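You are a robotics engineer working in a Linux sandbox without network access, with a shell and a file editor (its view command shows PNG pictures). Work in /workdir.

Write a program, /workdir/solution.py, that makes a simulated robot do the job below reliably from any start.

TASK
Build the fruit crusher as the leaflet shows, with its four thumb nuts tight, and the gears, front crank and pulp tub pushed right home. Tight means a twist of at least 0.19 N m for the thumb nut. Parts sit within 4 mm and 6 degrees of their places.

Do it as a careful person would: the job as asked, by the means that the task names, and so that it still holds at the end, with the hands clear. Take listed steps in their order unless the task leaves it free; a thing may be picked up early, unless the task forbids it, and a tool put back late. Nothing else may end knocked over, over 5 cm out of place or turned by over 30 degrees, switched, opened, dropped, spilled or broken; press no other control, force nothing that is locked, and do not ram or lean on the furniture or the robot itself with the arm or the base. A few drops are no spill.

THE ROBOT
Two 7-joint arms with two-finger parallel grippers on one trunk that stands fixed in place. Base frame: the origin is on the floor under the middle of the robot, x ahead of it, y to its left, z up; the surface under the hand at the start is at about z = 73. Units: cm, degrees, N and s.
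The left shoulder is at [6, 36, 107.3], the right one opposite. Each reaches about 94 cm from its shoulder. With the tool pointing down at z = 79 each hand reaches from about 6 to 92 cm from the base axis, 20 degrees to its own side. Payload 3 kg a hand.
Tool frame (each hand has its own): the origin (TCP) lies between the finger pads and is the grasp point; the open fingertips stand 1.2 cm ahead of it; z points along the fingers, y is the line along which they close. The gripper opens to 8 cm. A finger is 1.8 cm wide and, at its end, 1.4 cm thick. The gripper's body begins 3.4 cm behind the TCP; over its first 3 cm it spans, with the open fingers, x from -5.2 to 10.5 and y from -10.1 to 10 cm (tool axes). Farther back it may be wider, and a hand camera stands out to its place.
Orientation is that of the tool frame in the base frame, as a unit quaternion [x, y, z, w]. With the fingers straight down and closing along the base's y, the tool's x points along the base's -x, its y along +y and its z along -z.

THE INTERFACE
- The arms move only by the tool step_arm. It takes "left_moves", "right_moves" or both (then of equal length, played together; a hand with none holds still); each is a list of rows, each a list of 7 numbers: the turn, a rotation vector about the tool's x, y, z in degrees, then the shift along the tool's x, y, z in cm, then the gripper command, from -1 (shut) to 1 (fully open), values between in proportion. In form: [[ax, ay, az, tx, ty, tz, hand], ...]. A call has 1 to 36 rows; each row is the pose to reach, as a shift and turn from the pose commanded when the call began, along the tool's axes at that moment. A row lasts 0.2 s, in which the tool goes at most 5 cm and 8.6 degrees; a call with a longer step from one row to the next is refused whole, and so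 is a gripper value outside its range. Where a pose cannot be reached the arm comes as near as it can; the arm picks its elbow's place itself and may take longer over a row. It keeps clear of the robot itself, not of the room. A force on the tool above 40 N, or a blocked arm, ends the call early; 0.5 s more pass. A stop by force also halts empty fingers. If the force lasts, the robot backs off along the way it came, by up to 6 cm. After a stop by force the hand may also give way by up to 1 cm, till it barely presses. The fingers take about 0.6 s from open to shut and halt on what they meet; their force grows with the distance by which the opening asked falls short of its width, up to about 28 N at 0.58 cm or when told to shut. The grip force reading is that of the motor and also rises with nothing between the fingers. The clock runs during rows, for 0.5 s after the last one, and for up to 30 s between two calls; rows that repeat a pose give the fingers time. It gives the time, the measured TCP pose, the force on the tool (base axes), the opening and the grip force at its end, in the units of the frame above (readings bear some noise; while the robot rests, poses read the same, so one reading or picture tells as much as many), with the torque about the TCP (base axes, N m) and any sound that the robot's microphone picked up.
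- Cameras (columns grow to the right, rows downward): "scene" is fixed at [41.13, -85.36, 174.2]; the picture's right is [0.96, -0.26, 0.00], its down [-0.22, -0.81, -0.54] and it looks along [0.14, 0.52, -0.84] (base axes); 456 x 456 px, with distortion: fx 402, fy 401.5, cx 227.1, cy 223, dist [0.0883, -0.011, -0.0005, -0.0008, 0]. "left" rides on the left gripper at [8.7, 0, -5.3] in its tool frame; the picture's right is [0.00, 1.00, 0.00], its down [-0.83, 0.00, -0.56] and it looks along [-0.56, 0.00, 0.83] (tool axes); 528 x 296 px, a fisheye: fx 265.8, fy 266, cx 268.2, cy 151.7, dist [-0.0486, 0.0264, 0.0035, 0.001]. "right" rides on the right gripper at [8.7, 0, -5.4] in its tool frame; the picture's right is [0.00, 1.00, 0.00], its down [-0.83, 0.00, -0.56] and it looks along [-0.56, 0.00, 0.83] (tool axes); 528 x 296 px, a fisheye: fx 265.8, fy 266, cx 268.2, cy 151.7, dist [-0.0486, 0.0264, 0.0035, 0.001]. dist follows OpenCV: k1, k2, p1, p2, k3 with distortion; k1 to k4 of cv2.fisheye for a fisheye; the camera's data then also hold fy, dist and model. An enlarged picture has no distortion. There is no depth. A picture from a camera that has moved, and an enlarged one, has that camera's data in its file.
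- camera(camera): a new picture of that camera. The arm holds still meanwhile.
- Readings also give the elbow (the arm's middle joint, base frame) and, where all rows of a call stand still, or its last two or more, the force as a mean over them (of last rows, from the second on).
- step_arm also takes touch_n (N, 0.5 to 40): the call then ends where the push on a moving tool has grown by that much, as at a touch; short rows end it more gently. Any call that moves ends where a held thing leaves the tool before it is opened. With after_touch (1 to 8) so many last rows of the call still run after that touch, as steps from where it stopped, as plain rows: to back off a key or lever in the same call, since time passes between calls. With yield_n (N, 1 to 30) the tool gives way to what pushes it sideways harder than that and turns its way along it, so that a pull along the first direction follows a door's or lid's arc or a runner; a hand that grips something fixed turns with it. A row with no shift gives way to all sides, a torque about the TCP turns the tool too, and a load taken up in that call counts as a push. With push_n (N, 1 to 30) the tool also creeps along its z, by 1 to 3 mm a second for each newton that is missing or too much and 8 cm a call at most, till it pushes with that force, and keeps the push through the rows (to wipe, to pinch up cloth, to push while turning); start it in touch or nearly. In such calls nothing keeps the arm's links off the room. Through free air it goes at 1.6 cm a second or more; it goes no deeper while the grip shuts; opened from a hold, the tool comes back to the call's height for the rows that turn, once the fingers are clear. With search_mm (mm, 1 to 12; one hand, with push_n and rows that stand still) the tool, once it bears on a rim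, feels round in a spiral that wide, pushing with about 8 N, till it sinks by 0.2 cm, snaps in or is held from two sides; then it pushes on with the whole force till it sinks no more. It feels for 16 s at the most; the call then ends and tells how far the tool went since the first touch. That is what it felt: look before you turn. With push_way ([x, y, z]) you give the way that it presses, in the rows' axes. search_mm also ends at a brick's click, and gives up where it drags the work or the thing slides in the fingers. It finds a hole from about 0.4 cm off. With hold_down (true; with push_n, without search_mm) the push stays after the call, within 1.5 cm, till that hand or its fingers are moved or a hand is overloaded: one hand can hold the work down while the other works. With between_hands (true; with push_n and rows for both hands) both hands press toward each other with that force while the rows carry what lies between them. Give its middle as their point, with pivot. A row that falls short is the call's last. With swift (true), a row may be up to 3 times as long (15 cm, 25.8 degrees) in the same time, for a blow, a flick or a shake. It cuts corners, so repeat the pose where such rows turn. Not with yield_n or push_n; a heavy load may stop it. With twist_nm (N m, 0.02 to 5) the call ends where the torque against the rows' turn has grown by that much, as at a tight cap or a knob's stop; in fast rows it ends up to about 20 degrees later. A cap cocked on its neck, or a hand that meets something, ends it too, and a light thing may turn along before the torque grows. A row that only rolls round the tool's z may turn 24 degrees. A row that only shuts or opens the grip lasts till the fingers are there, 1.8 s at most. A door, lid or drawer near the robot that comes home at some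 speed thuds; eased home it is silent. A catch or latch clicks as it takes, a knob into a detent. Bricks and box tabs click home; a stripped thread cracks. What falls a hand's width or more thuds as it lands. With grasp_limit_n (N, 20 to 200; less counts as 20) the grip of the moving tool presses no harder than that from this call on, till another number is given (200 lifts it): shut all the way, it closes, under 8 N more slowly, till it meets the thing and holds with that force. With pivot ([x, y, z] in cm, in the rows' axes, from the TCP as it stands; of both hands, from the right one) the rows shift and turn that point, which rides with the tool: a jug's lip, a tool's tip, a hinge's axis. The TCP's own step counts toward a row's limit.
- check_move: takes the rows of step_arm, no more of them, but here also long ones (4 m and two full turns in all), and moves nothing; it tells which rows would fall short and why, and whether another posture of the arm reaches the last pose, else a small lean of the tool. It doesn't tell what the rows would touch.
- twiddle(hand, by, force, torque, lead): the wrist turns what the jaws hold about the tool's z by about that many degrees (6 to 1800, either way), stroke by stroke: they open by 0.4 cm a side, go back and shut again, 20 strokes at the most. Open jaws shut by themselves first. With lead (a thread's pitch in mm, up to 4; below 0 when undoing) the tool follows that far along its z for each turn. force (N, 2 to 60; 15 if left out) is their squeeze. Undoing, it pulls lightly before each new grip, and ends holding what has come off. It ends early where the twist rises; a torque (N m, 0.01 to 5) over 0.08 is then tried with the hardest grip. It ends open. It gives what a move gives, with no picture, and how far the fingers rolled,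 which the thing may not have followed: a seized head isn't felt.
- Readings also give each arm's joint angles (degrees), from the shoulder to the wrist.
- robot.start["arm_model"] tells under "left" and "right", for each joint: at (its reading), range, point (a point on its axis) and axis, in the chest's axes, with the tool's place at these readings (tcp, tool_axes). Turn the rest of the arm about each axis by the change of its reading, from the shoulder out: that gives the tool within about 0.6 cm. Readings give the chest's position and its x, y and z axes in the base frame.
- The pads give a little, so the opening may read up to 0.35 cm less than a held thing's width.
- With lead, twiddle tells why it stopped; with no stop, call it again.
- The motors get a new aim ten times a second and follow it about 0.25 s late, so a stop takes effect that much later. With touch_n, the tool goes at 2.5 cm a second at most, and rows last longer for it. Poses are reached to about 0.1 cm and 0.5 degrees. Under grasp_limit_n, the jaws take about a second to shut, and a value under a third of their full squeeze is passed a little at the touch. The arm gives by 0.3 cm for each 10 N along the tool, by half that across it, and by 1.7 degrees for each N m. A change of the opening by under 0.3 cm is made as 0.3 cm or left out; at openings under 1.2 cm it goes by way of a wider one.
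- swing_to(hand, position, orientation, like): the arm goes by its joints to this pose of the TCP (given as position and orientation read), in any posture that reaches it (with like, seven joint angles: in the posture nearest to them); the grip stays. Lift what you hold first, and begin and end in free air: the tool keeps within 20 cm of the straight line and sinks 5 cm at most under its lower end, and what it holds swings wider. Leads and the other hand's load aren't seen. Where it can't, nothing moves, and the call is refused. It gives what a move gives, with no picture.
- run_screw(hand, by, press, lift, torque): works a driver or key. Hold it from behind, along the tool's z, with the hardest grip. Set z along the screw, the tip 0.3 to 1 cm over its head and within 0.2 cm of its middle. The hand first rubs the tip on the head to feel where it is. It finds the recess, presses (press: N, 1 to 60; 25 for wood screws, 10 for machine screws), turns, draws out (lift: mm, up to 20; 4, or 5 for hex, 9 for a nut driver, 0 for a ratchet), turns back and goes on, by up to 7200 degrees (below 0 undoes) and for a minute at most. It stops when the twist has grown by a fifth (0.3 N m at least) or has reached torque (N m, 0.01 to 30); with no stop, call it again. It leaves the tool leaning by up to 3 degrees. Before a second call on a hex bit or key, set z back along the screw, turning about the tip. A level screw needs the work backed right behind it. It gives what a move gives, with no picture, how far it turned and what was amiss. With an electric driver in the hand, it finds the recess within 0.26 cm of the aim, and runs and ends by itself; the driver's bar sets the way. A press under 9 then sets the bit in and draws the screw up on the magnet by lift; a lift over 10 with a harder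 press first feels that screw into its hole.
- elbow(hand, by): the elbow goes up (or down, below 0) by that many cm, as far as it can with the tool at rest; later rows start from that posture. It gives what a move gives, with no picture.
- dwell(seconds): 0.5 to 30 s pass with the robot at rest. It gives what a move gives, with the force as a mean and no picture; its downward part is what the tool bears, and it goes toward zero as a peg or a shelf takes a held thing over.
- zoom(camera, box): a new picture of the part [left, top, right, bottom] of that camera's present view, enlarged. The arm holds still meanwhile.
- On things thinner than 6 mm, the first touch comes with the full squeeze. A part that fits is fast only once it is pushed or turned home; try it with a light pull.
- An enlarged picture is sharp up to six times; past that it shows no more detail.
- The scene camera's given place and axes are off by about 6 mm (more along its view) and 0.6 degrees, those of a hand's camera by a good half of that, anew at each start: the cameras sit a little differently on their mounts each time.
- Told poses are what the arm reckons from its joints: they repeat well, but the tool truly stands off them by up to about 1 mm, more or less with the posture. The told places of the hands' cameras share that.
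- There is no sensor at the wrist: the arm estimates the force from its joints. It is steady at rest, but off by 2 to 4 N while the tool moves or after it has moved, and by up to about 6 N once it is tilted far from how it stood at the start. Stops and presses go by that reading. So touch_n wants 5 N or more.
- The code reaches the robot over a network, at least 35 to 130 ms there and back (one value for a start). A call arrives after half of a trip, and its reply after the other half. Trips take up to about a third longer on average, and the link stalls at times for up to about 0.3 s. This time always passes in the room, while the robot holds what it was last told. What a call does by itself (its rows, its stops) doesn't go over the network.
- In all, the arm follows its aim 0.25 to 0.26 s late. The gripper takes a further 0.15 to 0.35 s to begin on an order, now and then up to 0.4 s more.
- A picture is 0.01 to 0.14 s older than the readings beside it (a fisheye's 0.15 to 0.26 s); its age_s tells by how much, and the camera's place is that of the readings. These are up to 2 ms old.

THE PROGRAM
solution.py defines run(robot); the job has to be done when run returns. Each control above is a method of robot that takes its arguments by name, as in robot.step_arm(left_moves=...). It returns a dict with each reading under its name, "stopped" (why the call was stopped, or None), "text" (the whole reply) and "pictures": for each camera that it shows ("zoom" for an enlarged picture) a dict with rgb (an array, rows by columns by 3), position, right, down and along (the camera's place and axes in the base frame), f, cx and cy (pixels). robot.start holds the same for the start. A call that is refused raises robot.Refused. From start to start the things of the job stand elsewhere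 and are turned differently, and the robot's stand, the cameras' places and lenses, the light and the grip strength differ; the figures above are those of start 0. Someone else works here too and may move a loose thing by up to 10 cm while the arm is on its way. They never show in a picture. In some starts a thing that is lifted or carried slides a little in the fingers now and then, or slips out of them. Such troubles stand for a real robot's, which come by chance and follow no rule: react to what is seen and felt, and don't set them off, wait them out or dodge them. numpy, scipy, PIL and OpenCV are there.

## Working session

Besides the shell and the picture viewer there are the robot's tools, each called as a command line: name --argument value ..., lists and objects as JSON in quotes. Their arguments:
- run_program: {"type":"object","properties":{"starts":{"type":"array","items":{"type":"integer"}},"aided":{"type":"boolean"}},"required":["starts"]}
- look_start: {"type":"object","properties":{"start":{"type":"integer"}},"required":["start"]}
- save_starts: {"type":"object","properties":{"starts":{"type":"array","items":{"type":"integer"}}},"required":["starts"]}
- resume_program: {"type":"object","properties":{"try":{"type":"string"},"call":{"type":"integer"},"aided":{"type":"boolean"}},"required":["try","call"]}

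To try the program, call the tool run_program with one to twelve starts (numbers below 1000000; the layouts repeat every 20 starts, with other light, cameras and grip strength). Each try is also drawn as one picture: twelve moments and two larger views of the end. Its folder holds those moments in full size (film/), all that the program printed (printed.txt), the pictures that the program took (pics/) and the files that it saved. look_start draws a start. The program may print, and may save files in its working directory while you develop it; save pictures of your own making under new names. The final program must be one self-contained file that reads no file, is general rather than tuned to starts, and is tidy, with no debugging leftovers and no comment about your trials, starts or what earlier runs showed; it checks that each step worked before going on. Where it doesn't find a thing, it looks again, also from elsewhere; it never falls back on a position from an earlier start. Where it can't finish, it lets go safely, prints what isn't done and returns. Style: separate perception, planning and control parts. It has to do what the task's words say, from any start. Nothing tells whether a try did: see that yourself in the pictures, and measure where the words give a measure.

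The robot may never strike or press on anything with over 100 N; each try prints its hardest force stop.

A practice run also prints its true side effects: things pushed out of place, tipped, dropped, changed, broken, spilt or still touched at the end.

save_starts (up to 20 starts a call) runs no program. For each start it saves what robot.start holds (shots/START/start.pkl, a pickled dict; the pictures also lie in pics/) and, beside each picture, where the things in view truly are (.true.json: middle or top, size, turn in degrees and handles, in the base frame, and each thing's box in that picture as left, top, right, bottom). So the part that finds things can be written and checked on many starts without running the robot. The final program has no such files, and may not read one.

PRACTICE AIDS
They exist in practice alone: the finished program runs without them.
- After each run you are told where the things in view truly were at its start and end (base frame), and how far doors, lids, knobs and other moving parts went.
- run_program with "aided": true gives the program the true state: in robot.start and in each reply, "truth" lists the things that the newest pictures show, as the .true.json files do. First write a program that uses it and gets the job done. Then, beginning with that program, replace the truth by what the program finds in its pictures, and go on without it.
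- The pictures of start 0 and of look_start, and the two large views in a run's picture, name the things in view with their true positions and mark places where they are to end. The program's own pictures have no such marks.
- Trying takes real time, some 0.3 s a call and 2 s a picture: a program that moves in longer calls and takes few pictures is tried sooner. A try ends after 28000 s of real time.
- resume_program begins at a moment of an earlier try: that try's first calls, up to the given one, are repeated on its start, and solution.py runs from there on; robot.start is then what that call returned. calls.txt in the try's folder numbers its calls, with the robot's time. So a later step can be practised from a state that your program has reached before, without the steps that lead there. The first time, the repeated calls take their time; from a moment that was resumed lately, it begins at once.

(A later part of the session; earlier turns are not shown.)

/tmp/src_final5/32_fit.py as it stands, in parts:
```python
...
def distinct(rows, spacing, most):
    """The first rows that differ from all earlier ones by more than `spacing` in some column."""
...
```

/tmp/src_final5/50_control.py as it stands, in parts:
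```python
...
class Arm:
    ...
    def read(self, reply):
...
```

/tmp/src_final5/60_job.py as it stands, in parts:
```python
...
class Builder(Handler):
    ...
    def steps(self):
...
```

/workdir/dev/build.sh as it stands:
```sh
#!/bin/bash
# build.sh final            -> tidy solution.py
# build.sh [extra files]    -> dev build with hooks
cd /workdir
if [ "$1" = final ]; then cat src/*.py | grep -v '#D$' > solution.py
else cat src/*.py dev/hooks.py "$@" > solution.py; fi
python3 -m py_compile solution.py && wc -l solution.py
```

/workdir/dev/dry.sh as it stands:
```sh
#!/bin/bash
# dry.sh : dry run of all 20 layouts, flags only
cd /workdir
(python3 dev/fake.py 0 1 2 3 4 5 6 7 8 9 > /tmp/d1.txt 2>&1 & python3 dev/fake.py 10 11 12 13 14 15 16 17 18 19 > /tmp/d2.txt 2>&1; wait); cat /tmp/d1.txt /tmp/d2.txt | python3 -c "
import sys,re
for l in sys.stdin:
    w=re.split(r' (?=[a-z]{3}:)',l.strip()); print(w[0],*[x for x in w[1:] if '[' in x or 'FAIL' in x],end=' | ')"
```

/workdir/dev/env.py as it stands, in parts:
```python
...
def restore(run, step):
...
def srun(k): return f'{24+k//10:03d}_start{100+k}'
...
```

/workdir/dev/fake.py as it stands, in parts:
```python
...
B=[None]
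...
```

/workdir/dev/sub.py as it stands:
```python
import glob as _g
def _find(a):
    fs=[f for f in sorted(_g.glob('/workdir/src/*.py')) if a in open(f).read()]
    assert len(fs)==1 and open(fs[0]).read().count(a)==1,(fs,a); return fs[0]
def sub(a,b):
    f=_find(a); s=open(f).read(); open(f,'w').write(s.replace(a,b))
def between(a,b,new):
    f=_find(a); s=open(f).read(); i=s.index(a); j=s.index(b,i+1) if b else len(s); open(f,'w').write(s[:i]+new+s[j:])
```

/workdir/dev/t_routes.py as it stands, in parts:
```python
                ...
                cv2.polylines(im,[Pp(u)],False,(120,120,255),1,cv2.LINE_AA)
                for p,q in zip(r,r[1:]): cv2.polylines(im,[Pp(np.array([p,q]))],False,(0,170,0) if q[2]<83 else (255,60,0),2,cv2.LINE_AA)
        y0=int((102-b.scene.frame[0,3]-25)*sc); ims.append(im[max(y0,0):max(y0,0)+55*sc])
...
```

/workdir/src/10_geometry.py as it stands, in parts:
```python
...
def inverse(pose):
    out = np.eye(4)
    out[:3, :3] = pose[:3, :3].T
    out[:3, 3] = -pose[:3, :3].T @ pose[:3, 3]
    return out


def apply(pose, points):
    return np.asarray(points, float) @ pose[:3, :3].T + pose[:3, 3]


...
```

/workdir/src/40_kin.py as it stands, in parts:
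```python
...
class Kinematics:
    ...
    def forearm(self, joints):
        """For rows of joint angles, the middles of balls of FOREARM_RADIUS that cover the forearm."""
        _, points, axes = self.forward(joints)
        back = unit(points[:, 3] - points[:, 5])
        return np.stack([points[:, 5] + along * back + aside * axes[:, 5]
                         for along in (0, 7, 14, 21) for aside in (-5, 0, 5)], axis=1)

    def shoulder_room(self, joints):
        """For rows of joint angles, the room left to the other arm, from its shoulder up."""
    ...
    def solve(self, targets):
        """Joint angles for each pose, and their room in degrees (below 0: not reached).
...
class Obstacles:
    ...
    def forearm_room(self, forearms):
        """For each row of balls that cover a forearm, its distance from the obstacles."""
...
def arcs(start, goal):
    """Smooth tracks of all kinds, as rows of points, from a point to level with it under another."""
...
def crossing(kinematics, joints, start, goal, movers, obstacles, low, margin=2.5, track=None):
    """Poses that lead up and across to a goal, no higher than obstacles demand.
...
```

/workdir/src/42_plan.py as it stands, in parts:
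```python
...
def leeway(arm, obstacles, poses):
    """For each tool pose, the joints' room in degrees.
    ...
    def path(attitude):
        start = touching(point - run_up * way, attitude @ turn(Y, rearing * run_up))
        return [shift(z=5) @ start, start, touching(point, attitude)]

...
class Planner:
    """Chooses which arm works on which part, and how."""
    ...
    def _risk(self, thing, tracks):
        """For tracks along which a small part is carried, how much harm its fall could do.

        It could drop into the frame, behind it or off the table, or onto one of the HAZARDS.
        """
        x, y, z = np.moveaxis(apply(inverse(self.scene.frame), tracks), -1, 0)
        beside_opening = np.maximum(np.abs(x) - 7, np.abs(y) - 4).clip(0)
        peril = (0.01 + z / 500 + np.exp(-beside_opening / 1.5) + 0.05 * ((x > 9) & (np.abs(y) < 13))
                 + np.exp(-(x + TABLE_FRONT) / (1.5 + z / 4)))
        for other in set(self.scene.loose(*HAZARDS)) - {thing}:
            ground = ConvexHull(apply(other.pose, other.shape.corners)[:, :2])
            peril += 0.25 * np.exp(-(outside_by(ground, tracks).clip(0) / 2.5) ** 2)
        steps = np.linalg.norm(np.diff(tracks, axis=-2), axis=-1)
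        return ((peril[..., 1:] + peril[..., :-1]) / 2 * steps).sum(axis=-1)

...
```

```bash
cd /workdir && cat > dev/t_r2.py <<'EOF'
"""For one layout: why bent carry routes are rejected."""
__name__='x'; exec(open('/workdir/dev/fake.py').read())
_cr=Planner.carrying_route
def cr(p,thing,arm,goal,movers,ob):
    r=_cr(p,thing,arm,goal,movers,ob)
    if thing.kind=='block' and np.linalg.norm((goal-arm.tool)[:2,3])>6:
        F=inverse(p.scene.frame)
        print(arm.side,'from',apply(F,arm.tool[:3,3]).round(1),'to',apply(F,goal[:3,3]).round(1),'ends',leeway(arm,ob,[arm.tool,goal]).round(1),'z',np.array(r)[:,2,3].round(0))
        tracks=arcs(arm.tool[:3,3],goal[:3,3]); rk=p._risk(thing,tracks); tracks=tracks[np.argsort(rk)[:400]]
        for track in distinct(tracks.reshape(len(tracks),-1),3.5,12):
            track=track.reshape(-1,3)
            poses=crossing(arm.kinematics,arm.joints,arm.tool,goal,movers,ob,True,track=track)
            J,room=arm.kinematics.solve(poses)
            print('   risk %.1f %.1f'%(p._risk(thing,track),p._risk(thing,np.array([arm.tool,*poses,goal])[:,:3,3])),'leeway %.1f'%leeway(arm,ob,poses).min(),'room %.1f'%room.min(),'fore %.1f'%ob.forearm_room(arm.kinematics.forearm(J)).min(),'sh %.1f'%arm.kinematics.shoulder_room(J).min(),'mid',apply(F,track[15]).round(0))
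    return r
Planner.carrying_route=cr
for k in map(int,sys.argv[1:]):
    b=restore(srun(k),1); b.__class__=Dry; B[0]=b; b.extra=[]
    for n,(name,f,*a) in list(enumerate(b.steps()))[1:5]:
        print(name); f(*a)
EOF
python3 dev/t_r2.py 15; grep -n "def distinct" -A12 src/*.py; grep -n "RACK_LOADS" src/*.py
```

```text
rear left bearing block
left from [-6.6 48.1  7.2] to [ 2.6  5.6 17. ] ends [40.  36.2] z [85. 85. 85. 85. 85. 85. 85. 85. 85. 85. 85. 88. 88. 88. 90. 91. 91. 93. 93. 93. 90.]
   risk 4.2 8.0 leeway 35.1 room 35.1 fore 10.0 sh 28.5 mid [-5. 22.  7.]
   risk 4.4 9.3 leeway 35.1 room 35.1 fore 10.0 sh 28.9 mid [-13.  35.   7.]
   risk 4.5 7.7 leeway -99.0 room -99.0 fore 10.0 sh 30.2 mid [26. 41.  7.]
   risk 4.6 9.1 leeway 35.1 room 35.1 fore 10.0 sh 29.5 mid [-12.  27.   7.]
   risk 4.6 7.9 leeway 35.1 room 35.1 fore 10.0 sh 30.2 mid [-4. 33.  7.]
   risk 4.6 7.9 leeway 35.1 room 35.1 fore 10.0 sh 30.2 mid [-2. 27.  7.]
   risk 4.7 7.9 leeway 35.1 room 35.1 fore 10.0 sh 30.2 mid [-6. 19.  7.]
   risk 4.7 8.0 leeway 35.1 room 35.1 fore 10.0 sh 29.8 mid [-4. 24.  7.]
   risk 4.9 8.3 leeway 35.1 room 35.1 fore 10.0 sh 30.0 mid [-3. 32.  7.]
   risk 4.9 9.7 leeway 35.1 room 35.1 fore 10.0 sh 30.2 mid [-14.  24.   7.]
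   risk 5.0 9.2 leeway 35.1 room 35.1 fore 10.0 sh 29.8 mid [-11.  33.   7.]
   risk 5.0 10.5 leeway 35.1 room 35.1 fore 10.0 sh 29.1 mid [-15.  41.   7.]
front left bearing block
right from [-19.9  45.5   7.3] to [-2.6  5.6 17. ] ends [40. 40.] z [84. 84. 84. 84. 84. 84. 84. 84. 84. 84. 84. 84. 84. 86. 88. 88. 90. 93. 93. 93. 93. 90.]
   risk 4.0 8.7 leeway 40.0 room 40.0 fore 10.0 sh 11.5 mid [-2. 26.  7.]
   risk 4.1 8.9 leeway 40.0 room 40.0 fore 10.0 sh 11.5 mid [-5. 24.  7.]
   risk 4.2 10.1 leeway 40.0 room 40.0 fore 10.0 sh 11.5 mid [-11.  26.   7.]
   risk 4.5 9.6 leeway 40.0 room 40.0 fore 10.0 sh 11.5 mid [-8. 30.  7.]
   risk 4.5 10.7 leeway 40.0 room 40.0 fore 10.0 sh 11.5 mid [-11.  19.   7.]
   risk 4.5 9.5 leeway 40.0 room 40.0 fore 10.0 sh 11.5 mid [-7. 29.  7.]
   risk 4.6 11.0 leeway 40.0 room 40.0 fore 10.0 sh 11.5 mid [-15.  31.   7.]
   risk 4.6 10.9 leeway 40.0 room 40.0 fore 10.0 sh 11.5 mid [-12.  23.   7.]
   risk 4.7 9.9 leeway 40.0 room 40.0 fore 10.0 sh 11.5 mid [-11.  32.   7.]
   risk 4.7 10.6 leeway 40.0 room 40.0 fore 10.0 sh 11.5 mid [-12.  28.   7.]
   risk 4.7 10.5 leeway 40.0 room 40.0 fore 10.0 sh 11.5 mid [-12.  33.   7.]
   risk 4.8 10.0 leeway 40.0 room 40.0 fore 10.0 sh 11.5 mid [-13.  37.   7.]
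rear right bearing block
right from [-11.1  33.8   7.2] to [ 2.6 -5.6 17. ] ends [40.  24.6] z [84. 84. 84. 84. 84. 84. 85. 86. 86. 86. 86. 86. 86. 87. 87. 87. 89. 89. 89. 89. 89. 89. 90. 91. 91. 93. 93. 93. 90.]
   risk 4.6 12.0 leeway 24.6 room 24.6 fore 10.0 sh 23.6 mid [-13.  -4.   7.]
   risk 4.8 11.9 leeway 24.3 room 24.3 fore 10.0 sh 23.4 mid [-13.   7.   7.]
   risk 4.8 12.5 leeway 20.4 room 20.4 fore 10.0 sh 23.6 mid [ -9. -11.   7.]
   risk 4.8 11.7 leeway 24.6 room 24.6 fore 10.0 sh 23.6 mid [-12.   1.   7.]
   risk 4.9 12.0 leeway 24.6 room 24.6 fore 10.0 sh 23.6 mid [-11.  -5.   7.]
   risk 5.0 11.3 leeway 24.0 room 24.0 fore 10.0 sh 23.6 mid [-14.  -9.   7.]
   risk 5.3 13.3 leeway 23.6 room 23.6 fore 10.0 sh 23.6 mid [-13.  -3.   7.]
   risk 5.3 12.7 leeway 24.2 room 24.2 fore 10.0 sh 21.6 mid [-12.  12.   7.]
   risk 5.6 13.5 leeway 19.3 room 19.3 fore 10.0 sh 23.6 mid [-11.  -5.   7.]
   risk 5.9 12.2 leeway 24.6 room 24.6 fore 10.0 sh 23.6 mid [-9. 12.  7.]
   risk 5.9 12.5 leeway 22.5 room 22.5 fore 10.0 sh 23.6 mid [-16.  -8.   7.]
   risk 5.9 13.6 leeway 17.6 room 17.6 fore 10.0 sh 23.6 mid [ -9. -11.   7.]
front right bearing block
left from [-12.1  14.6   7.1] to [-2.6 -5.6 17. ] ends [40.   5.6] z [93. 93. 93. 93. 93. 93. 93. 93. 93. 93. 93. 90.]
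   risk 2.7 9.4 leeway -99.0 room -99.0 fore 10.0 sh 16.3 mid [-11.  -8.   7.]
   risk 2.7 9.6 leeway -99.0 room -99.0 fore 10.0 sh 15.4 mid [-14.  -5.   7.]
   risk 2.7 8.9 leeway -99.0 room -99.0 fore 10.0 sh 17.7 mid [-11.  -6.   7.]
   risk 2.8 9.0 leeway -99.0 room -99.0 fore 10.0 sh 16.8 mid [-13.   0.   7.]
   risk 3.0 9.5 leeway -99.0 room -99.0 fore 10.0 sh 17.1 mid [ -9. -10.   7.]
   risk 3.1 9.4 leeway 1.5 room 1.5 fore 10.0 sh 17.0 mid [-13.  -3.   7.]
   risk 3.1 10.0 leeway -99.0 room -99.0 fore 10.0 sh 14.3 mid [-13. -11.   7.]
   risk 3.1 9.5 leeway -99.0 room -99.0 fore 10.0 sh 17.9 mid [-11.  -4.   7.]
   risk 3.2 9.3 leeway 1.5 room 1.5 fore 10.0 sh 17.2 mid [-13.   3.   7.]
   risk 3.3 9.3 leeway 1.5 room 1.5 fore 10.0 sh 17.6 mid [-14.  -0.   7.]
   risk 3.3 11.1 leeway 1.5 room 1.5 fore 10.0 sh 13.5 mid [-16.  -7.   7.]
   risk 3.6 9.5 leeway 1.5 room 1.5 fore 10.0 sh 17.4 mid [-14.   7.   7.]
src/32_fit.py:108:def distinct(rows, spacing, most):
src/32_fit.py-109-    """The first rows that differ from all earlier ones by more than `spacing` in some column."""
src/32_fit.py-110-    kept = rows[:1]
src/32_fit.py-111-    for row in rows[1:]:
src/32_fit.py-112-        if len(kept) < most and (np.abs(kept - row) > spacing).any(axis=1).all():
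src/32_fit.py-113-            kept = np.vstack([kept, row])
src/32_fit.py-114-    return kept
src/32_fit.py-115-
src/32_fit.py-116-
src/32_fit.py-117-def calibrate(frame_views, pad_views, frame):
src/32_fit.py-118-    """A hand camera's offset from its given mount, and the frame's pose.
src/32_fit.py-119-
src/32_fit.py-120-    The finger pads, seen at known openings, fix the camera's place; the frame, seen from
src/20_models.py:178:RACK_LOADS = {
src/20_models.py:185:                                   for _, place in RACK_LOADS["roller rack"]], step=0.15)}
src/32_fit.py:163:        if kind in RACK_LOADS:
src/32_fit.py:164:            loads = [apply(pose, solid) for load, pose in RACK_LOADS[kind]
src/34_scene.py:51:        for load, place in RACK_LOADS.get(kind, ()):
src/34_scene.py:141:                 for load, place in RACK_LOADS.get(rack.kind, ()) if load == kind]
src/42_plan.py:122:HAZARDS = ("nut", "leaflet", *VESSELS, *RACK_LOADS)
```

```bash
cd /workdir && python3 - <<'EOF'
import sys; sys.path.insert(0,'dev')
from sub import *
sub("peril = (0.01 + z / 500 + np.exp(","peril = (0.04 + z / 500 + np.exp(")
EOF
sed -i 's/if q\[2\]<83/if q[2]<87/' dev/t_routes.py
(python3 dev/t_routes.py 15 8 3 > /tmp/r1.txt 2>&1 & python3 dev/t_routes.py 19 2 12 > /tmp/r2.txt 2>&1; wait); cat /tmp/r1.txt /tmp/r2.txt
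python3 - <<'EOF'
import cv2,numpy as np
ims=[cv2.imread(f'/tmp/rt_{k:02d}.png') for k in (15,8,3,19,2,12)]
cv2.imwrite('/workdir/view/a.png',np.vstack(ims))
print([i.shape for i in ims])
EOF
```

```text
15 bL12.3>9.6 bR11.5>10.5 bR19.5>13.6 bL17.9>17.9 nR9.1>8.2 nR9.7>8.9 nR17.4>9.4 nR13.5>9.1 gR8.7>6.4 gR9.9>8.5 cpu 0.9 bar[unreach 4/15] bar[jump j5 82] bar[jump j5 68]
8 bL9.8>7.7 bR9.1>6.1 bL17.9>10.7 bR18.0>11.7 nR12.7>10.4 nR7.0>6.2 nR20.8>14.2 nR12.4>8.4 gR10.0>7.4 gR11.5>9.4 cpu 0.9
3 bL8.6>6.3 bR6.8>6.6 bL17.2>17.2 bL3.3>3.3 bR18.8>12.4 nL8.8>6.6 nR10.9>9.5 nR20.1>20.1 nR16.9>9.0 gR10.9>8.4 gR12.9>10.8 cpu 0.9
19 bR13.2>9.5 bR7.9>5.6 bR18.6>13.7 bR17.2>10.5 nR12.6>10.0 nR8.1>6.1 nR18.3>13.2 nR15.8>8.0 gR8.0>7.4 gR9.6>8.9 cpu 0.9
2 bR8.4>6.1 bR5.2>5.2 bL18.6>11.3 bL2.0>1.8 bL18.3>12.9 nR8.2>7.3 nL3.8>3.6 nL26.6>9.1 nR21.2>13.2 gR11.0>8.6 gR13.4>9.7 cpu 0.9
12 bR9.1>6.6 bR6.8>5.4 bR7.7>5.7 bL8.8>4.8 bR17.2>7.4 nR10.1>7.8 nR8.6>8.3 nR22.5>12.8 nR21.9>12.3 gR23.2>12.2 gR6.3>4.7 gR11.0>9.0 cpu 1.0 gea[unreach 1/11] gea[jump j3 67] gea[unreach 3/7] gea[jump j3 68] gea[unreach 1/15]
[(275, 1300, 3), (275, 1300, 3), (275, 1300, 3), (275, 1300, 3), (275, 1300, 3), (275, 1300, 3)]
```

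View /workdir/view/a.png

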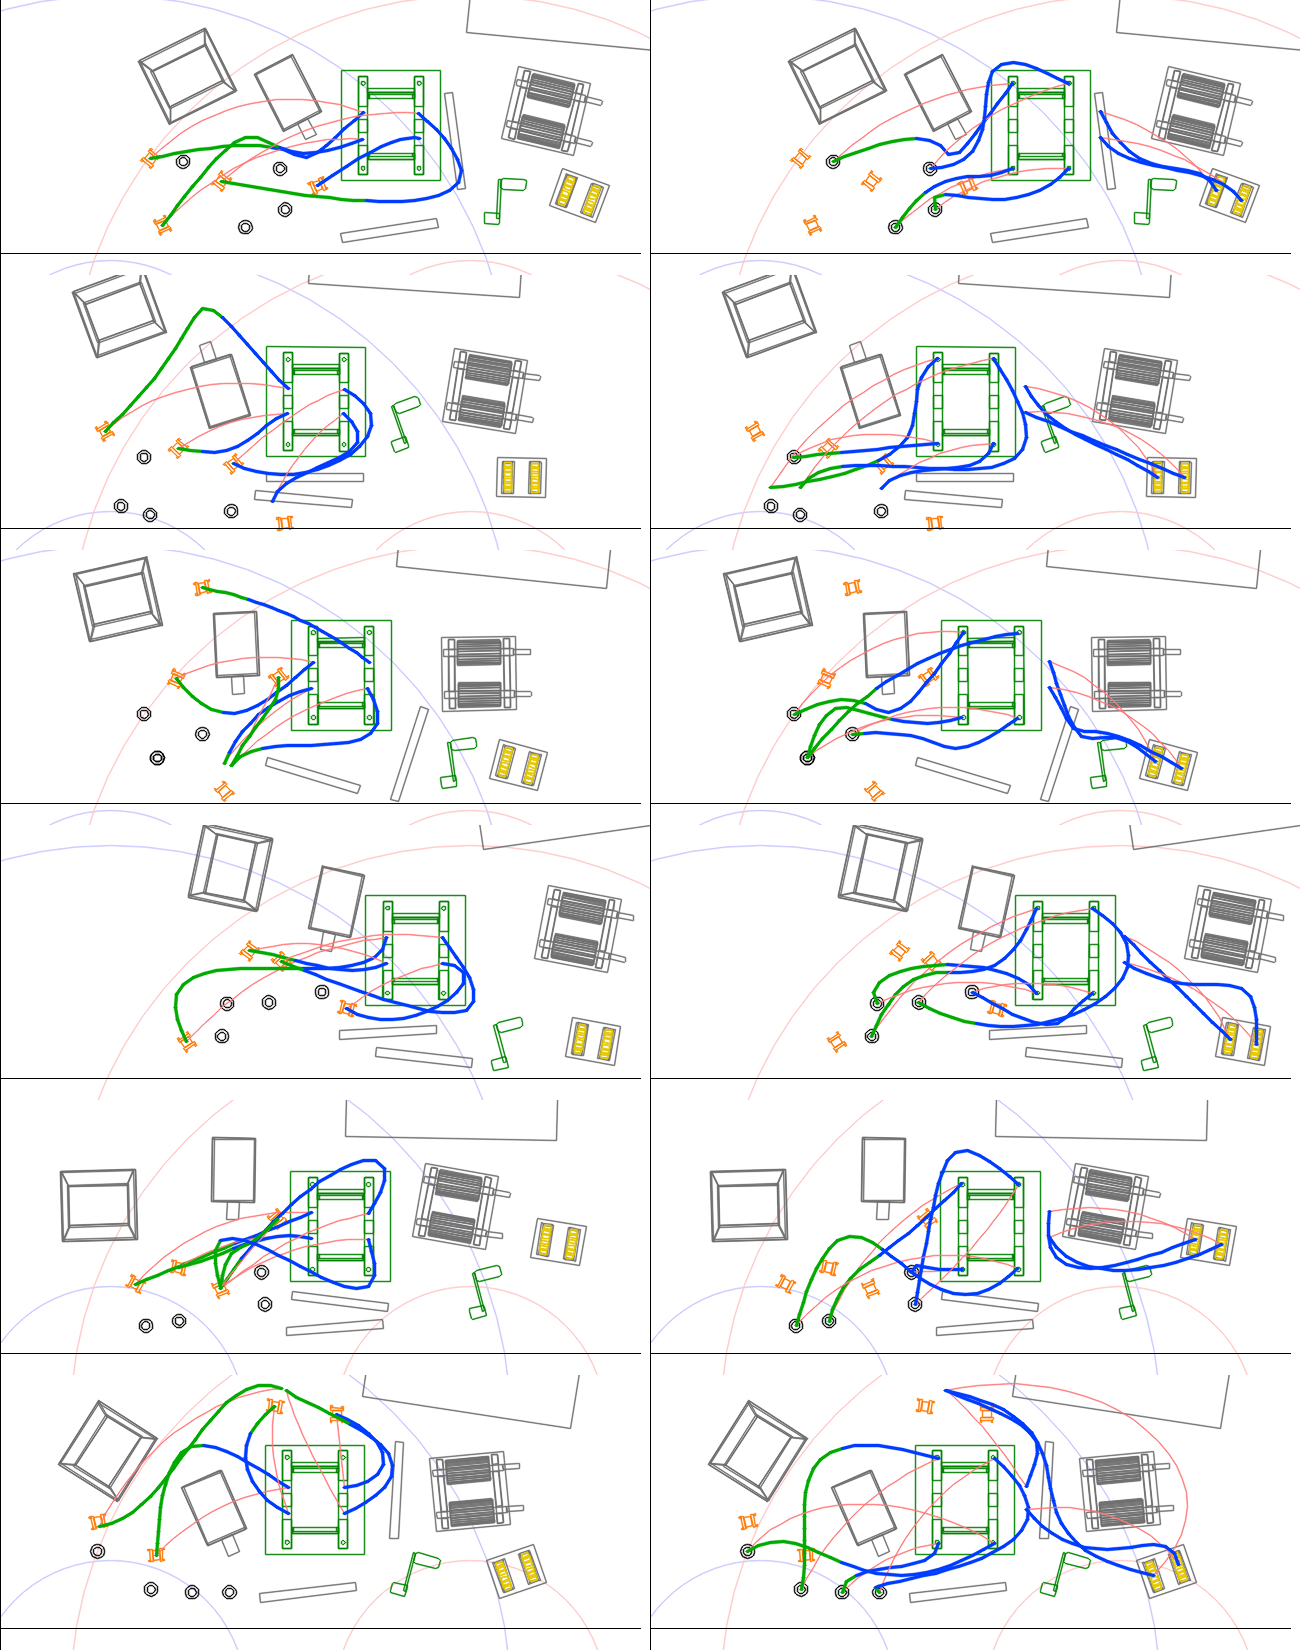

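```bash
cd /workdir && cat dev/calls.py; ls runs | tail -20; ls runs/063_start322*; wc -l runs/063_start322*/calls.txt; head -5 runs/063_start322*/calls.txt | cut -c1-300; grep -n -i "force\|stop" runs/063_start322*/calls.txt | cut -c1-200 | head -20
```

```text
"""calls.py RUN A B : calls of a tidy run with the camera place of each picture."""
import sys,glob,json
run=glob.glob(f'/workdir/runs/{sys.argv[1]}*')[0]; a,b=map(int,sys.argv[2:4])
F=sorted(glob.glob(run+'/pics/*_zoom.png'),key=lambda f:int(f.split('/')[-1].split('_')[0])); k=0; out=[]
for l in open(run+'/calls.txt'):
    w=l.split(); n=int(w[0]); t=f'{n}:{w[1]}{w[3][0] if w[3]!="step_arm" else ""}'
    if w[3]=='zoom':
        c=json.load(open(F[k][:-4]+'.json')); t+=f"<{F[k].split('/')[-1].split('_')[0]} {[round(v) for v in c['position']]} f{c['f']:.0f}>"; k+=1
    if a<=n<=b and w[3]!='dwell' or a<=n<=b and 0: out.append(t)
print(' '.join(out))
061_start308
061_start309
061_start311
061_start312
062_start305
062_start306
062_start307
062_start310
062_start313
062_start314
062_start323
062_start328
063_start315
063_start316
063_start317
063_start318
063_start319
063_start320
063_start321
063_start322
calls.txt
film
film.png
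pics
printed.txt
solution.py
704 runs/063_start322/calls.txt
1 4.0 s step_arm
2 5.1 s elbow
3 6.7 s step_arm
4 7.8 s dwell
5 8.0 s zoom
```

```bash
cd /workdir && time dev/dry.sh
```

```text
0 35s | 1 24s | 2 40s | 3 31s blo:R-0.3,[edge 2.3+5.7] | 4 34s blo:R0.6,[edge 2.9+5.1] | 5 36s | 6 31s nut:R0.9,[edge 2.9+5.1] | 7 37s dow:[hit -0.1@0/8] | 8 24s blo:R1.9,[edge 1.0+4.3] nut:R-3.7,[edge 4.3+3.7] nut:R-3.0,[edge 2.6+5.4] nut:R-1.2,[edge 3.3+4.7] | 9 34s blo:L-1.3,[edge 3.2+0.0] blo:R2.8,[edge 4.6+3.4] nut:R-1.5,[edge 3.8+4.2] | 10 52s nut:R-3.4,[edge 3.2+4.8] | 11 44s nut:R-3.8,[edge 4.8+3.2] nut:R-2.3,[edge 4.0+4.0] nut:L-0.2,[edge 4.7+3.3] | 12 41s gea:R4.3~,[unreach 1/11],[jump j3 67],[unreach 3/7],[jump j3 68],[unreach 1/15],R2.2,sR1.3 dow:[hit -0.1@0/8] | 13 29s blo:R1.6,[edge 1.7+0.0] bar:R10.0,[jump j5 77],[jump j5 66] | 14 37s | 15 35s bar:R0.7>,R4.4~,[unreach 4/15],[jump j5 82],[jump j5 68],R-0.9 | 16 30s nut:R-3.7,[edge 3.1+4.9] nut:R-1.6,[edge 4.9+3.1] | 17 39s | 18 41s blo:R-0.8,[edge 3.7+4.3] bar:L0.9>,sL0.9,L5.9,[det 5 0] tub:L1.9,[det 0 7],sL1.6 | 19 24s | 
real	6m14.109s
user	11m34.352s
sys	0m0.362s
```

```bash
cd /workdir && cat runs/063_start322/printed.txt; python3 dev/calls.py 063_start322 60 704 | fold -w 4000 | cut -c1-4000 | head -5
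```

```text
left keeper bar: the part slipped out of the fingers
The fruit crusher is built.
60:86.2z<073 [57, -14, 112] f444> 61:87.6 63:88.8z<077 [57, -14, 112] f748> 64:90.5 65:95.1 66:98.5 68:99.8z<083 [58, 11, 120] f472> 69:102.2 71:103.5z<087 [56, 36, 120] f470> 72:105.7 74:106.9z<090 [34, 36, 120] f471> 75:109.0 77:110.2z<094 [32, 18, 120] f471> 78:112.3 80:113.5z<097 [29, 1, 120] f471> 81:142.9 82:146.1 83:147.3e 84:152.2 85:156.8 86:158.3e 88:159.6z<107 [30, 23, 88] f1073> 89:161.1 90:163.7 91:164.9 92:166.2 93:168.2 95:169.5z<115 [30, 23, 85] f730> 96:174.9 97:177.3 99:178.5z<120 [39, -5, 95] f645> 100:180.5 102:181.7z<123 [39, -4, 94] f578> 103:183.1 104:185.3 105:188.4 106:190.0 107:192.2 109:193.4z<131 [39, -5, 98] f770> 110:197.3 112:198.6z<135 [35, 14, 88] f1072> 113:200.3 114:202.9 115:204.2 116:205.5 117:207.5 119:208.7z<143 [35, 14, 85] f730> 120:213.6 121:216.0 123:217.2z<147 [34, -5, 95] f638> 124:219.0 126:220.2z<151 [34, -5, 94] f572> 127:221.6 128:224.0 129:226.4 130:227.9 131:230.2 133:231.4z<158 [34, -5, 98] f771> 134:235.1 135:238.2 136:239.9e 137:244.8 139:246.0z<165 [24, 10, 88] f1106> 140:247.6 141:250.2 142:251.4 143:252.7 144:254.7 146:255.9z<173 [25, 11, 85] f745> 147:260.2 148:262.4 149:263.5e 151:264.7z<179 [39, -16, 95] f653> 152:266.4 154:267.7z<182 [39, -16, 94] f582> 155:269.0 156:271.6 157:274.1 158:275.3 159:277.5 161:278.7z<190 [39, -16, 98] f777> 162:286.7 163:287.7e 165:289.0z<194 [46, 13, 86] f1058> 166:290.5 167:293.1 168:294.9 169:296.2 170:298.2 172:299.4z<202 [46, 12, 84] f728> 173:302.9 174:303.7 175:304.6e 176:311.2 177:312.9 178:315.1 180:316.4z<211 [39, 22, 86] f1051> 181:321.0 182:322.5e 184:323.8z<215 [24, 14, 88] f1086> 185:325.3 186:328.1 187:329.3 188:330.6 189:332.6 191:333.9z<223 [24, 14, 85] f745> 192:338.3 193:340.5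 194:342.2e 196:343.4z<228 [34, -16, 95] f657> 197:345.2 199:346.4z<232 [34, -16, 94] f592> 200:347.8 201:350.3 202:352.9 203:354.5 204:356.7 206:357.9z<239 [34, -15, 98] f788> 207:362.0 208:363.3e 209:368.8s 210:372.3 211:373.4e 212:378.0 214:379.3z<248 [49, -54, 87] f531> 215:380.8 216:383.6 217:384.8 218:389.4 219:393.9 221:395.1z<256 [52, -37, 104] f316> 222:398.8 223:401.0 225:402.2z<260 [48, -12, 112] f492> 226:404.1 228:405.3z<263 [48, -12, 110] f461> 229:409.9 230:416.6 231:419.0 232:422.4 233:423.6 234:425.8 236:427.1z<272 [46, -31, 94] f463> 237:429.7 238:430.6e 240:431.8z<277 [42, -49, 90] f493> 241:433.6 242:436.2 243:437.4 244:442.1 245:446.4 247:447.6z<284 [45, -33, 104] f301> 248:451.2 249:453.6 250:455.4e 252:456.6z<290 [42, -9, 112] f472> 253:458.5 255:459.7z<293 [42, -9, 110] f447> 256:464.4 257:471.0 258:473.2 259:476.8 260:478.3 261:480.6 263:481.8z<302 [41, -27, 98] f428> 264:487.3 265:489.4e 266:493.4 267:497.2 268:498.5e 270:499.7z<309 [24, -1, 87] f379> 271:501.5 272:504.1 273:505.5 274:507.1 276:509.6 277:511.8 278:514.2 280:515.5z<320 [23, -6, 120] f471> 281:518.4 283:519.7z<323 [23, -9, 103] f576> 284:522.5 286:523.7z<326 [10, -7, 99] f574> 287:528.0 289:529.2z<329 [32, 2, 99] f576> 290:535.0 292:536.2z<333 [23, 0, 87] f377> 293:537.8 294:540.4 295:541.6 296:543.6 298:544.8z<339 [23, 0, 85] f242> 299:548.3 300:551.5 301:552.6 303:553.8z<344 [36, -4, 97] f272> 304:555.7 306:556.9z<347 [36, -4, 96] f262> 307:558.2 309:559.4z<350 [36, -4, 96] f262> 310:561.1 311:563.5 312:565.4 313:566.9 314:569.1 316:570.3z<358 [36, -4, 100] f343> 317:574.3 318:577.5 319:580.5 320:581.7 321:584.0 323:585.4z<365 [16, -8, 84] f341> 324:589.7 326:590.9z<368 [27, -1, 87] f377> 327:592.4 328:595.1 329:596.5 330:598.5 332:599.7z<375 [27, -1, 85] f242> 333:603.4 334:606.6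 335:607.6 337:608.9z<380 [53, -16, 97] f273> 338:610.7 340:612.0z<383 [54, -16, 96] f262> 341:613.6 342:616.0 343:617.9 344:619.4 345:621.6 347:622.8z<390 [54, -16, 100] f340> 348:629.3 349:633.3 350:635.1e 351:639.4 352:643.6 353:644.8e 355:646.1z<399 [18, 22, 89] f1245> 356:647.8 357:650.4 358:651.6 359:653.0 360:655.0 362:656.2z<406 [18, 23, 86] f846> 363:660.9 364:661.9 366:663.1z<411 [45, -5, 99] f703> 367:664.9 369:666.1z<414 [45, -5, 97] f630> 370:667.9 371:671.2 372:733.
8t 373:735.0 374:797.4t 375:798.7 376:845.2t 377:846.5 378:892.4t 379:893.2 380:895.5 382:896.7z<431 [47, -10, 103] f866> 383:902.0 384:905.0 385:909.6 386:914.2 387:915.1e 389:916.4z<438 [43, 1, 89] f1248> 390:917.9 391:920.5 392:921.7 393:923.0 394:925.0 396:926.3z<445 [43, 1, 87] f862> 397:929.1 398:930.2 399:931.1e 401:932.4z<450 [44, -9, 99] f710> 402:934.1 404:935.3z<453 [44, -9, 98] f643> 405:936.9 406:939.4 407:1002.3t 408:1003.2 409:1066.1t 410:1066.9 411:1112.4t 412:1113.2 413:1126.2t 414:1127.0 415:1129.2 417:1130.4z<470 [39, 4, 103] f887> 418:1136.0 419:1136.9e 421:1138.1z<474 [21, 5, 89] f1250> 422:1139.8 423:1142.4 424:1143.6 425:1144.9 426:1147.0 428:1148.2z<481 [21, 6, 87] f862> 429:1152.9 430:1154.9 431:1156.2e 433:1157.4z<486 [45, -16, 99] f709> 434:1159.1 436:1160.3z<489 [45, -15, 97] f642> 437:1162.1 438:1166.7 439:1233.4t 440:1234.7 441:1298.4t 442:1299.4 443:1324.5t 444:1326.0 445:1399.4t 446:1400.2 447:1402.4 449:1403.6z<505 [62, -14, 103] f881> 450:1408.6 451:1412.6 452:1413.6e 453:1418.1 454:1422.5 456:1423.7z<512 [30, 20, 88] f1221> 457:1425.3 458:1427.9 459:1429.1 460:1430.4 461:1432.4 463:1433.6z<519 [30, 21, 86] f844> 464:1437.1 465:1440.3 466:1442.3 468:1443.5z<524 [41, -24, 98] f688> 469:1445.3 471:1446.6z<527 [41, -24, 97] f628> 472:1448.3 473:1451.9 474:1520.6t 475:1521.4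 476:1585.4t 477:1586.2 478:1612.4t 479:1613.2 480:1655.1t 481:1655.9 482:1658.1 484:1659.5z<542 [31, -23, 102] f867> 485:1661.5 487:1662.7z<545 [42, -30, 99] f1251> 488:1667.3 490:1668.6z<548 [37, -35, 92] f1288> 491:1670.2 493:1671.4z<551 [36, -41, 92] f1288> 494:1674.6 496:1676.0z<554 [34, -50, 92] f992> 497:1677.5 498:1680.2 499:1681.4 500:1682.7 501:1684.7 503:1685.9z<561 [34, -50, 90] f654> 504:1689.8 505:1693.0 507:1694.2z<565 [40, -22, 94] f501> 508:1696.0 510:1697.3z<568 [40, -22, 93] f446> 511:1698.9 512:1701.5 513:1703.1 514:1704.7 515:1706.9 517:1708.1z<576 [41, -19, 100] f744> 518:1712.2 519:1715.4 520:1717.4 521:1721.4 522:1722.4 523:1724.7 525:1725.9z<584 [48, -34, 93] f776> 526:1728.4 528:1729.6z<587 [42, -30, 99] f1251> 529:1731.2 531:1732.4z<590 [36, -30, 99] f1248> 532:1735.7 534:1737.0z<593 [33, -55, 92] f985> 535:1738.5 536:1741.3 537:1742.5 538:1743.9 539:1745.9 541:1747.1z<600 [33, -55, 90] f654> 542:1751.4 543:1754.6 544:1755.5e 546:1756.7z<605 [35, -22, 94] f504> 547:1758.4 549:1759.6z<608 [35, -22, 93] f451> 550:1761.2 551:1764.0 552:1765.7 553:1767.3 554:1768.3 556:1769.5z<615 [35, -22, 93] f449> 557:1771.2 558:1773.4 559:1775.3 560:1776.5 561:1778.7 563:1779.9z<622 [36, -19, 101] f750> 564:1784.2 565:1787.4 566:1789.5 567:1793.6 568:1794.6 569:1796.8 571:1798.0z<631 [42, -35, 91] f784> 572:1801.0 573:1802.1e 575:1803.3z<635 [36, -30, 99] f1250> 576:1813.1 577:1816.3 578:1818.2e 579:1823.9s 580:1827.4 581:1830.6 583:1831.8z<643 [26, -39, 88] f529> 584:1833.3 585:1835.9 586:1837.2 587:1839.2 589:1840.4z<649 [25, -40, 86] f335> 590:1844.1 591:1847.3 592:1852.1 593:1858.7 594:1859.9 595:1862.1 597:1863.4z<657 [25, 10, 88] f526> 598:1866.8 599:1869.8 600:1870.9e 601:1874.9 602:1878.9 603:1880.5e 605:1881.7z<666 [29, 3, 87] f468> 606:1883.3 607:1886.0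 608:1887.2 609:1889.3 611:1890.5z<672 [29, 3, 85] f300> 612:1895.5 613:1900.1 615:1901.3z<676 [42, -32, 92] f372> 616:1903.1 618:1904.4z<679 [42, -32, 90] f331> 619:1906.3 620:1908.7 621:1913.3 622:1914.9 623:1917.2 625:1918.4z<686 [41, -28, 98] f487> 626:1921.0 627:1921.9e 628:1925.1 629:1926.7 630:1931.3 631:1932.3 632:1934.5 634:1936.0z<695 [43, -38, 91] f505> 635:1938.5 636:1939.4e 637:1942.2 638:1944.6 639:1945.6 640:1946.8 641:1949.0 643:1950.2z<704 [42, -37, 87] f448> 644:1955.5 645:1957.1e 646:1961.9 648:1963.1z<709 [42, 47, 93] f339> 649:1964.7 650:1967.5 651:1968.7 652:1970.7 654:1972.0z<715 [42, 47, 91] f230> 655:1975.5 656:1978.8 657:1980.7 659:1981.9z<721 [53, -3, 104] f272> 660:1983.9 662:1985.1z<724 [54, -3, 102] f261> 663:1987.2 664:1989.7 665:1990.7 666:1992.2 667:1994.4 669:1995.6z<731 [54, -3, 108] f294> 670:2000.0 671:2003.5 673:2004.8z<73
5 [39, 12, 90] f485> 674:2006.4 675:2009.2 676:2010.4 677:2012.4 679:2013.6z<741 [39, 12, 87] f287> 680:2017.1 681:2020.1 682:2029.2 684:2030.5z<746 [12, -10, 91] f456> 685:2032.1 687:2033.3z<749 [12, -10, 89] f437> 688:2034.8 689:2037.2 690:2041.2 691:2045.8 692:2047.0 693:2049.3 694:2051.2 695:2054.4 696:2061.0 697:2066.5 698:2067.5 699:2069.7 701:2070.9z<763 [20, -10, 85] f513> 702:2075.3 703:2079.2 704:2081.2e
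```

```bash
cd /workdir && dev/build.sh final && grep -n "note(\|show(\|#D" solution.py; awk 'length>104' solution.py | head; wc -l solution.py; python3 -c "import ast;ast.parse(open('solution.py').read())" && cp solution.py dev/final_6.py && rm -rf /tmp/src_final6 && cp -r src /tmp/src_final6 && diff dev/final_5.py dev/final_6.py
```

```text
2616 solution.py
2616 solution.py
11a12
> from scipy.interpolate import interp1d
1113,1114c1114,1120
< def crossing(kinematics, joints, start, goal, movers, obstacles, low, margin=2.5):
<     """Poses that lead up and, as the joints go, across to a goal, no higher than obstacles demand.
---
> def arcs(start, goal):
>     """Smooth tracks of all kinds, as rows of points, from a point to level with it under another."""
>     way, part = (goal - start) * [1, 1, 0], np.linspace(0, 1, 31)[:, None]
>     bends = np.vstack([ring(share * np.linalg.norm(way), 0, 12, heading(way))
>                        for share in (1, 2, 3)])[:, None]
>     leaving, arriving = part * (1 - part) ** 2 * bends, part ** 2 * (part - 1) * bends
>     return np.vstack(start + part ** 2 * (3 - 2 * part) * way + leaving[:, None] + arriving)
1115a1122,1126
> 
> def crossing(kinematics, joints, start, goal, movers, obstacles, low, margin=2.5, track=None):
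>     """Poses that lead up and across to a goal, no higher than obstacles demand.
> 
>     They follow the track, if one is given, or else go as the joints go.
1118a1130,1131
>     line = np.array([start[:3, 3], goal[:3, 3]] if track is None else track)
>     gone = np.r_[0, np.cumsum(np.linalg.norm(np.diff(line, axis=0), axis=1) + 1e-9)]
1120c1133
<     count = 2 + int(max(gap(start, goal)[0] / 2.5, np.abs(final - joints)[3:].max() / 10))
---
>     count = 2 + int(max(gone[-1] / 2.5, np.abs(final - joints)[3:].max() / 10))
1124,1125c1137,1139
<     straight = across.copy()
<     straight[:, :3, 3] = np.linspace(start[:3, 3], goal[:3, 3], count)
---
>     steered = across.copy()
>     steered[:, :2, 3] = interp1d(gone, line[:, :2], axis=0)(np.linspace(0, gone[-1], count))
>     levels = np.linspace(start[2, 3], goal[2, 3], count)
1127,1131c1141,1145
<         to_go = np.linalg.norm((straight - goal)[:, :2, 3], axis=1)
<         straight[:, 2, 3] = np.minimum(straight[:, 2, 3], np.maximum(start[2, 3], goal[2, 3] - to_go))
<     across[:, 2, 3] = straight[:, 2, 3]
<     if low and gap(start, goal)[0] < 20 and kinematics.solve(straight)[1].min() > 2:
<         across = straight
---
>         to_go = np.linalg.norm((steered - goal)[:, :2, 3], axis=1)
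>         levels = np.minimum(levels, np.maximum(start[2, 3], goal[2, 3] - to_go))
>     across[:, 2, 3] = steered[:, 2, 3] = levels
>     if track is not None or (low and gone[-1] < 20 and kinematics.solve(steered)[1].min() > 2):
>         across = steered
1284a1299,1300
> # Things that a falling part would topple or get lost in.
> HAZARDS = ("nut", "leaflet", *VESSELS, *RACK_LOADS)
1496a1513,1541
>     def _risk(self, thing, tracks):
>         """For tracks along which a small part is carried, how much harm its fall could do.
> 
>         It could drop into the frame, behind it or off the table, or onto one of the HAZARDS.
>         """
>         x, y, z = np.moveaxis(apply(inverse(self.scene.frame), tracks), -1, 0)
>         beside_opening = np.maximum(np.abs(x) - 7, np.abs(y) - 4).clip(0)
>         peril = (0.04 + z / 500 + np.exp(-beside_opening / 1.5) + 0.05 * ((x > 9) & (np.abs(y) < 13))
>                  + np.exp(-(x + TABLE_FRONT) / (1.5 + z / 4)))
>         for other in set(self.scene.loose(*HAZARDS)) - {thing}:
>             ground = ConvexHull(apply(other.pose, other.shape.corners)[:, :2])
>             peril += 0.25 * np.exp(-(outside_by(ground, tracks).clip(0) / 2.5) ** 2)
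>         steps = np.linalg.norm(np.diff(tracks, axis=-2), axis=-1)
>         return ((peril[..., 1:] + peril[..., :-1]) / 2 * steps).sum(axis=-1)
> 
>     def carrying_route(self, thing, arm, goal, movers, obstacles):
>         """Poses that lead a load low to a goal; a small one goes where a fall would matter least."""
>         routes = [route(arm, goal, movers, obstacles, True)]
>         if thing.kind in SMALL_PARTS and np.linalg.norm((goal - arm.tool)[:2, 3]) > 6:
>             tracks = arcs(arm.tool[:3, 3], goal[:3, 3])
>             tracks = tracks[np.argsort(self._risk(thing, tracks))[:400]]
>             needed = min(6, *leeway(arm, obstacles, [arm.tool, goal]) - 1)
>             for track in distinct(tracks.reshape(len(tracks), -1), 3.5, 12):
>                 poses = crossing(arm.kinematics, arm.joints, arm.tool, goal, movers, obstacles, True,
>                                  track=track.reshape(-1, 3))
>                 if leeway(arm, obstacles, poses).min() > needed:
>                     routes.append(poses + [goal])
>         return min(routes, key=lambda poses: self._risk(thing, np.array([arm.tool, *poses])[:, :3, 3]))
> 
1881d1925
<         path = route(arm, goal, self.movers, self.obstacles(), low=bool(self.load))
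1882a1927
>             path = self.planner.carrying_route(self.load, arm, goal, self.movers, self.obstacles())
1886c1931
<             arm.follow(path)
---
>             arm.follow(route(arm, goal, self.movers, self.obstacles(), False))
```

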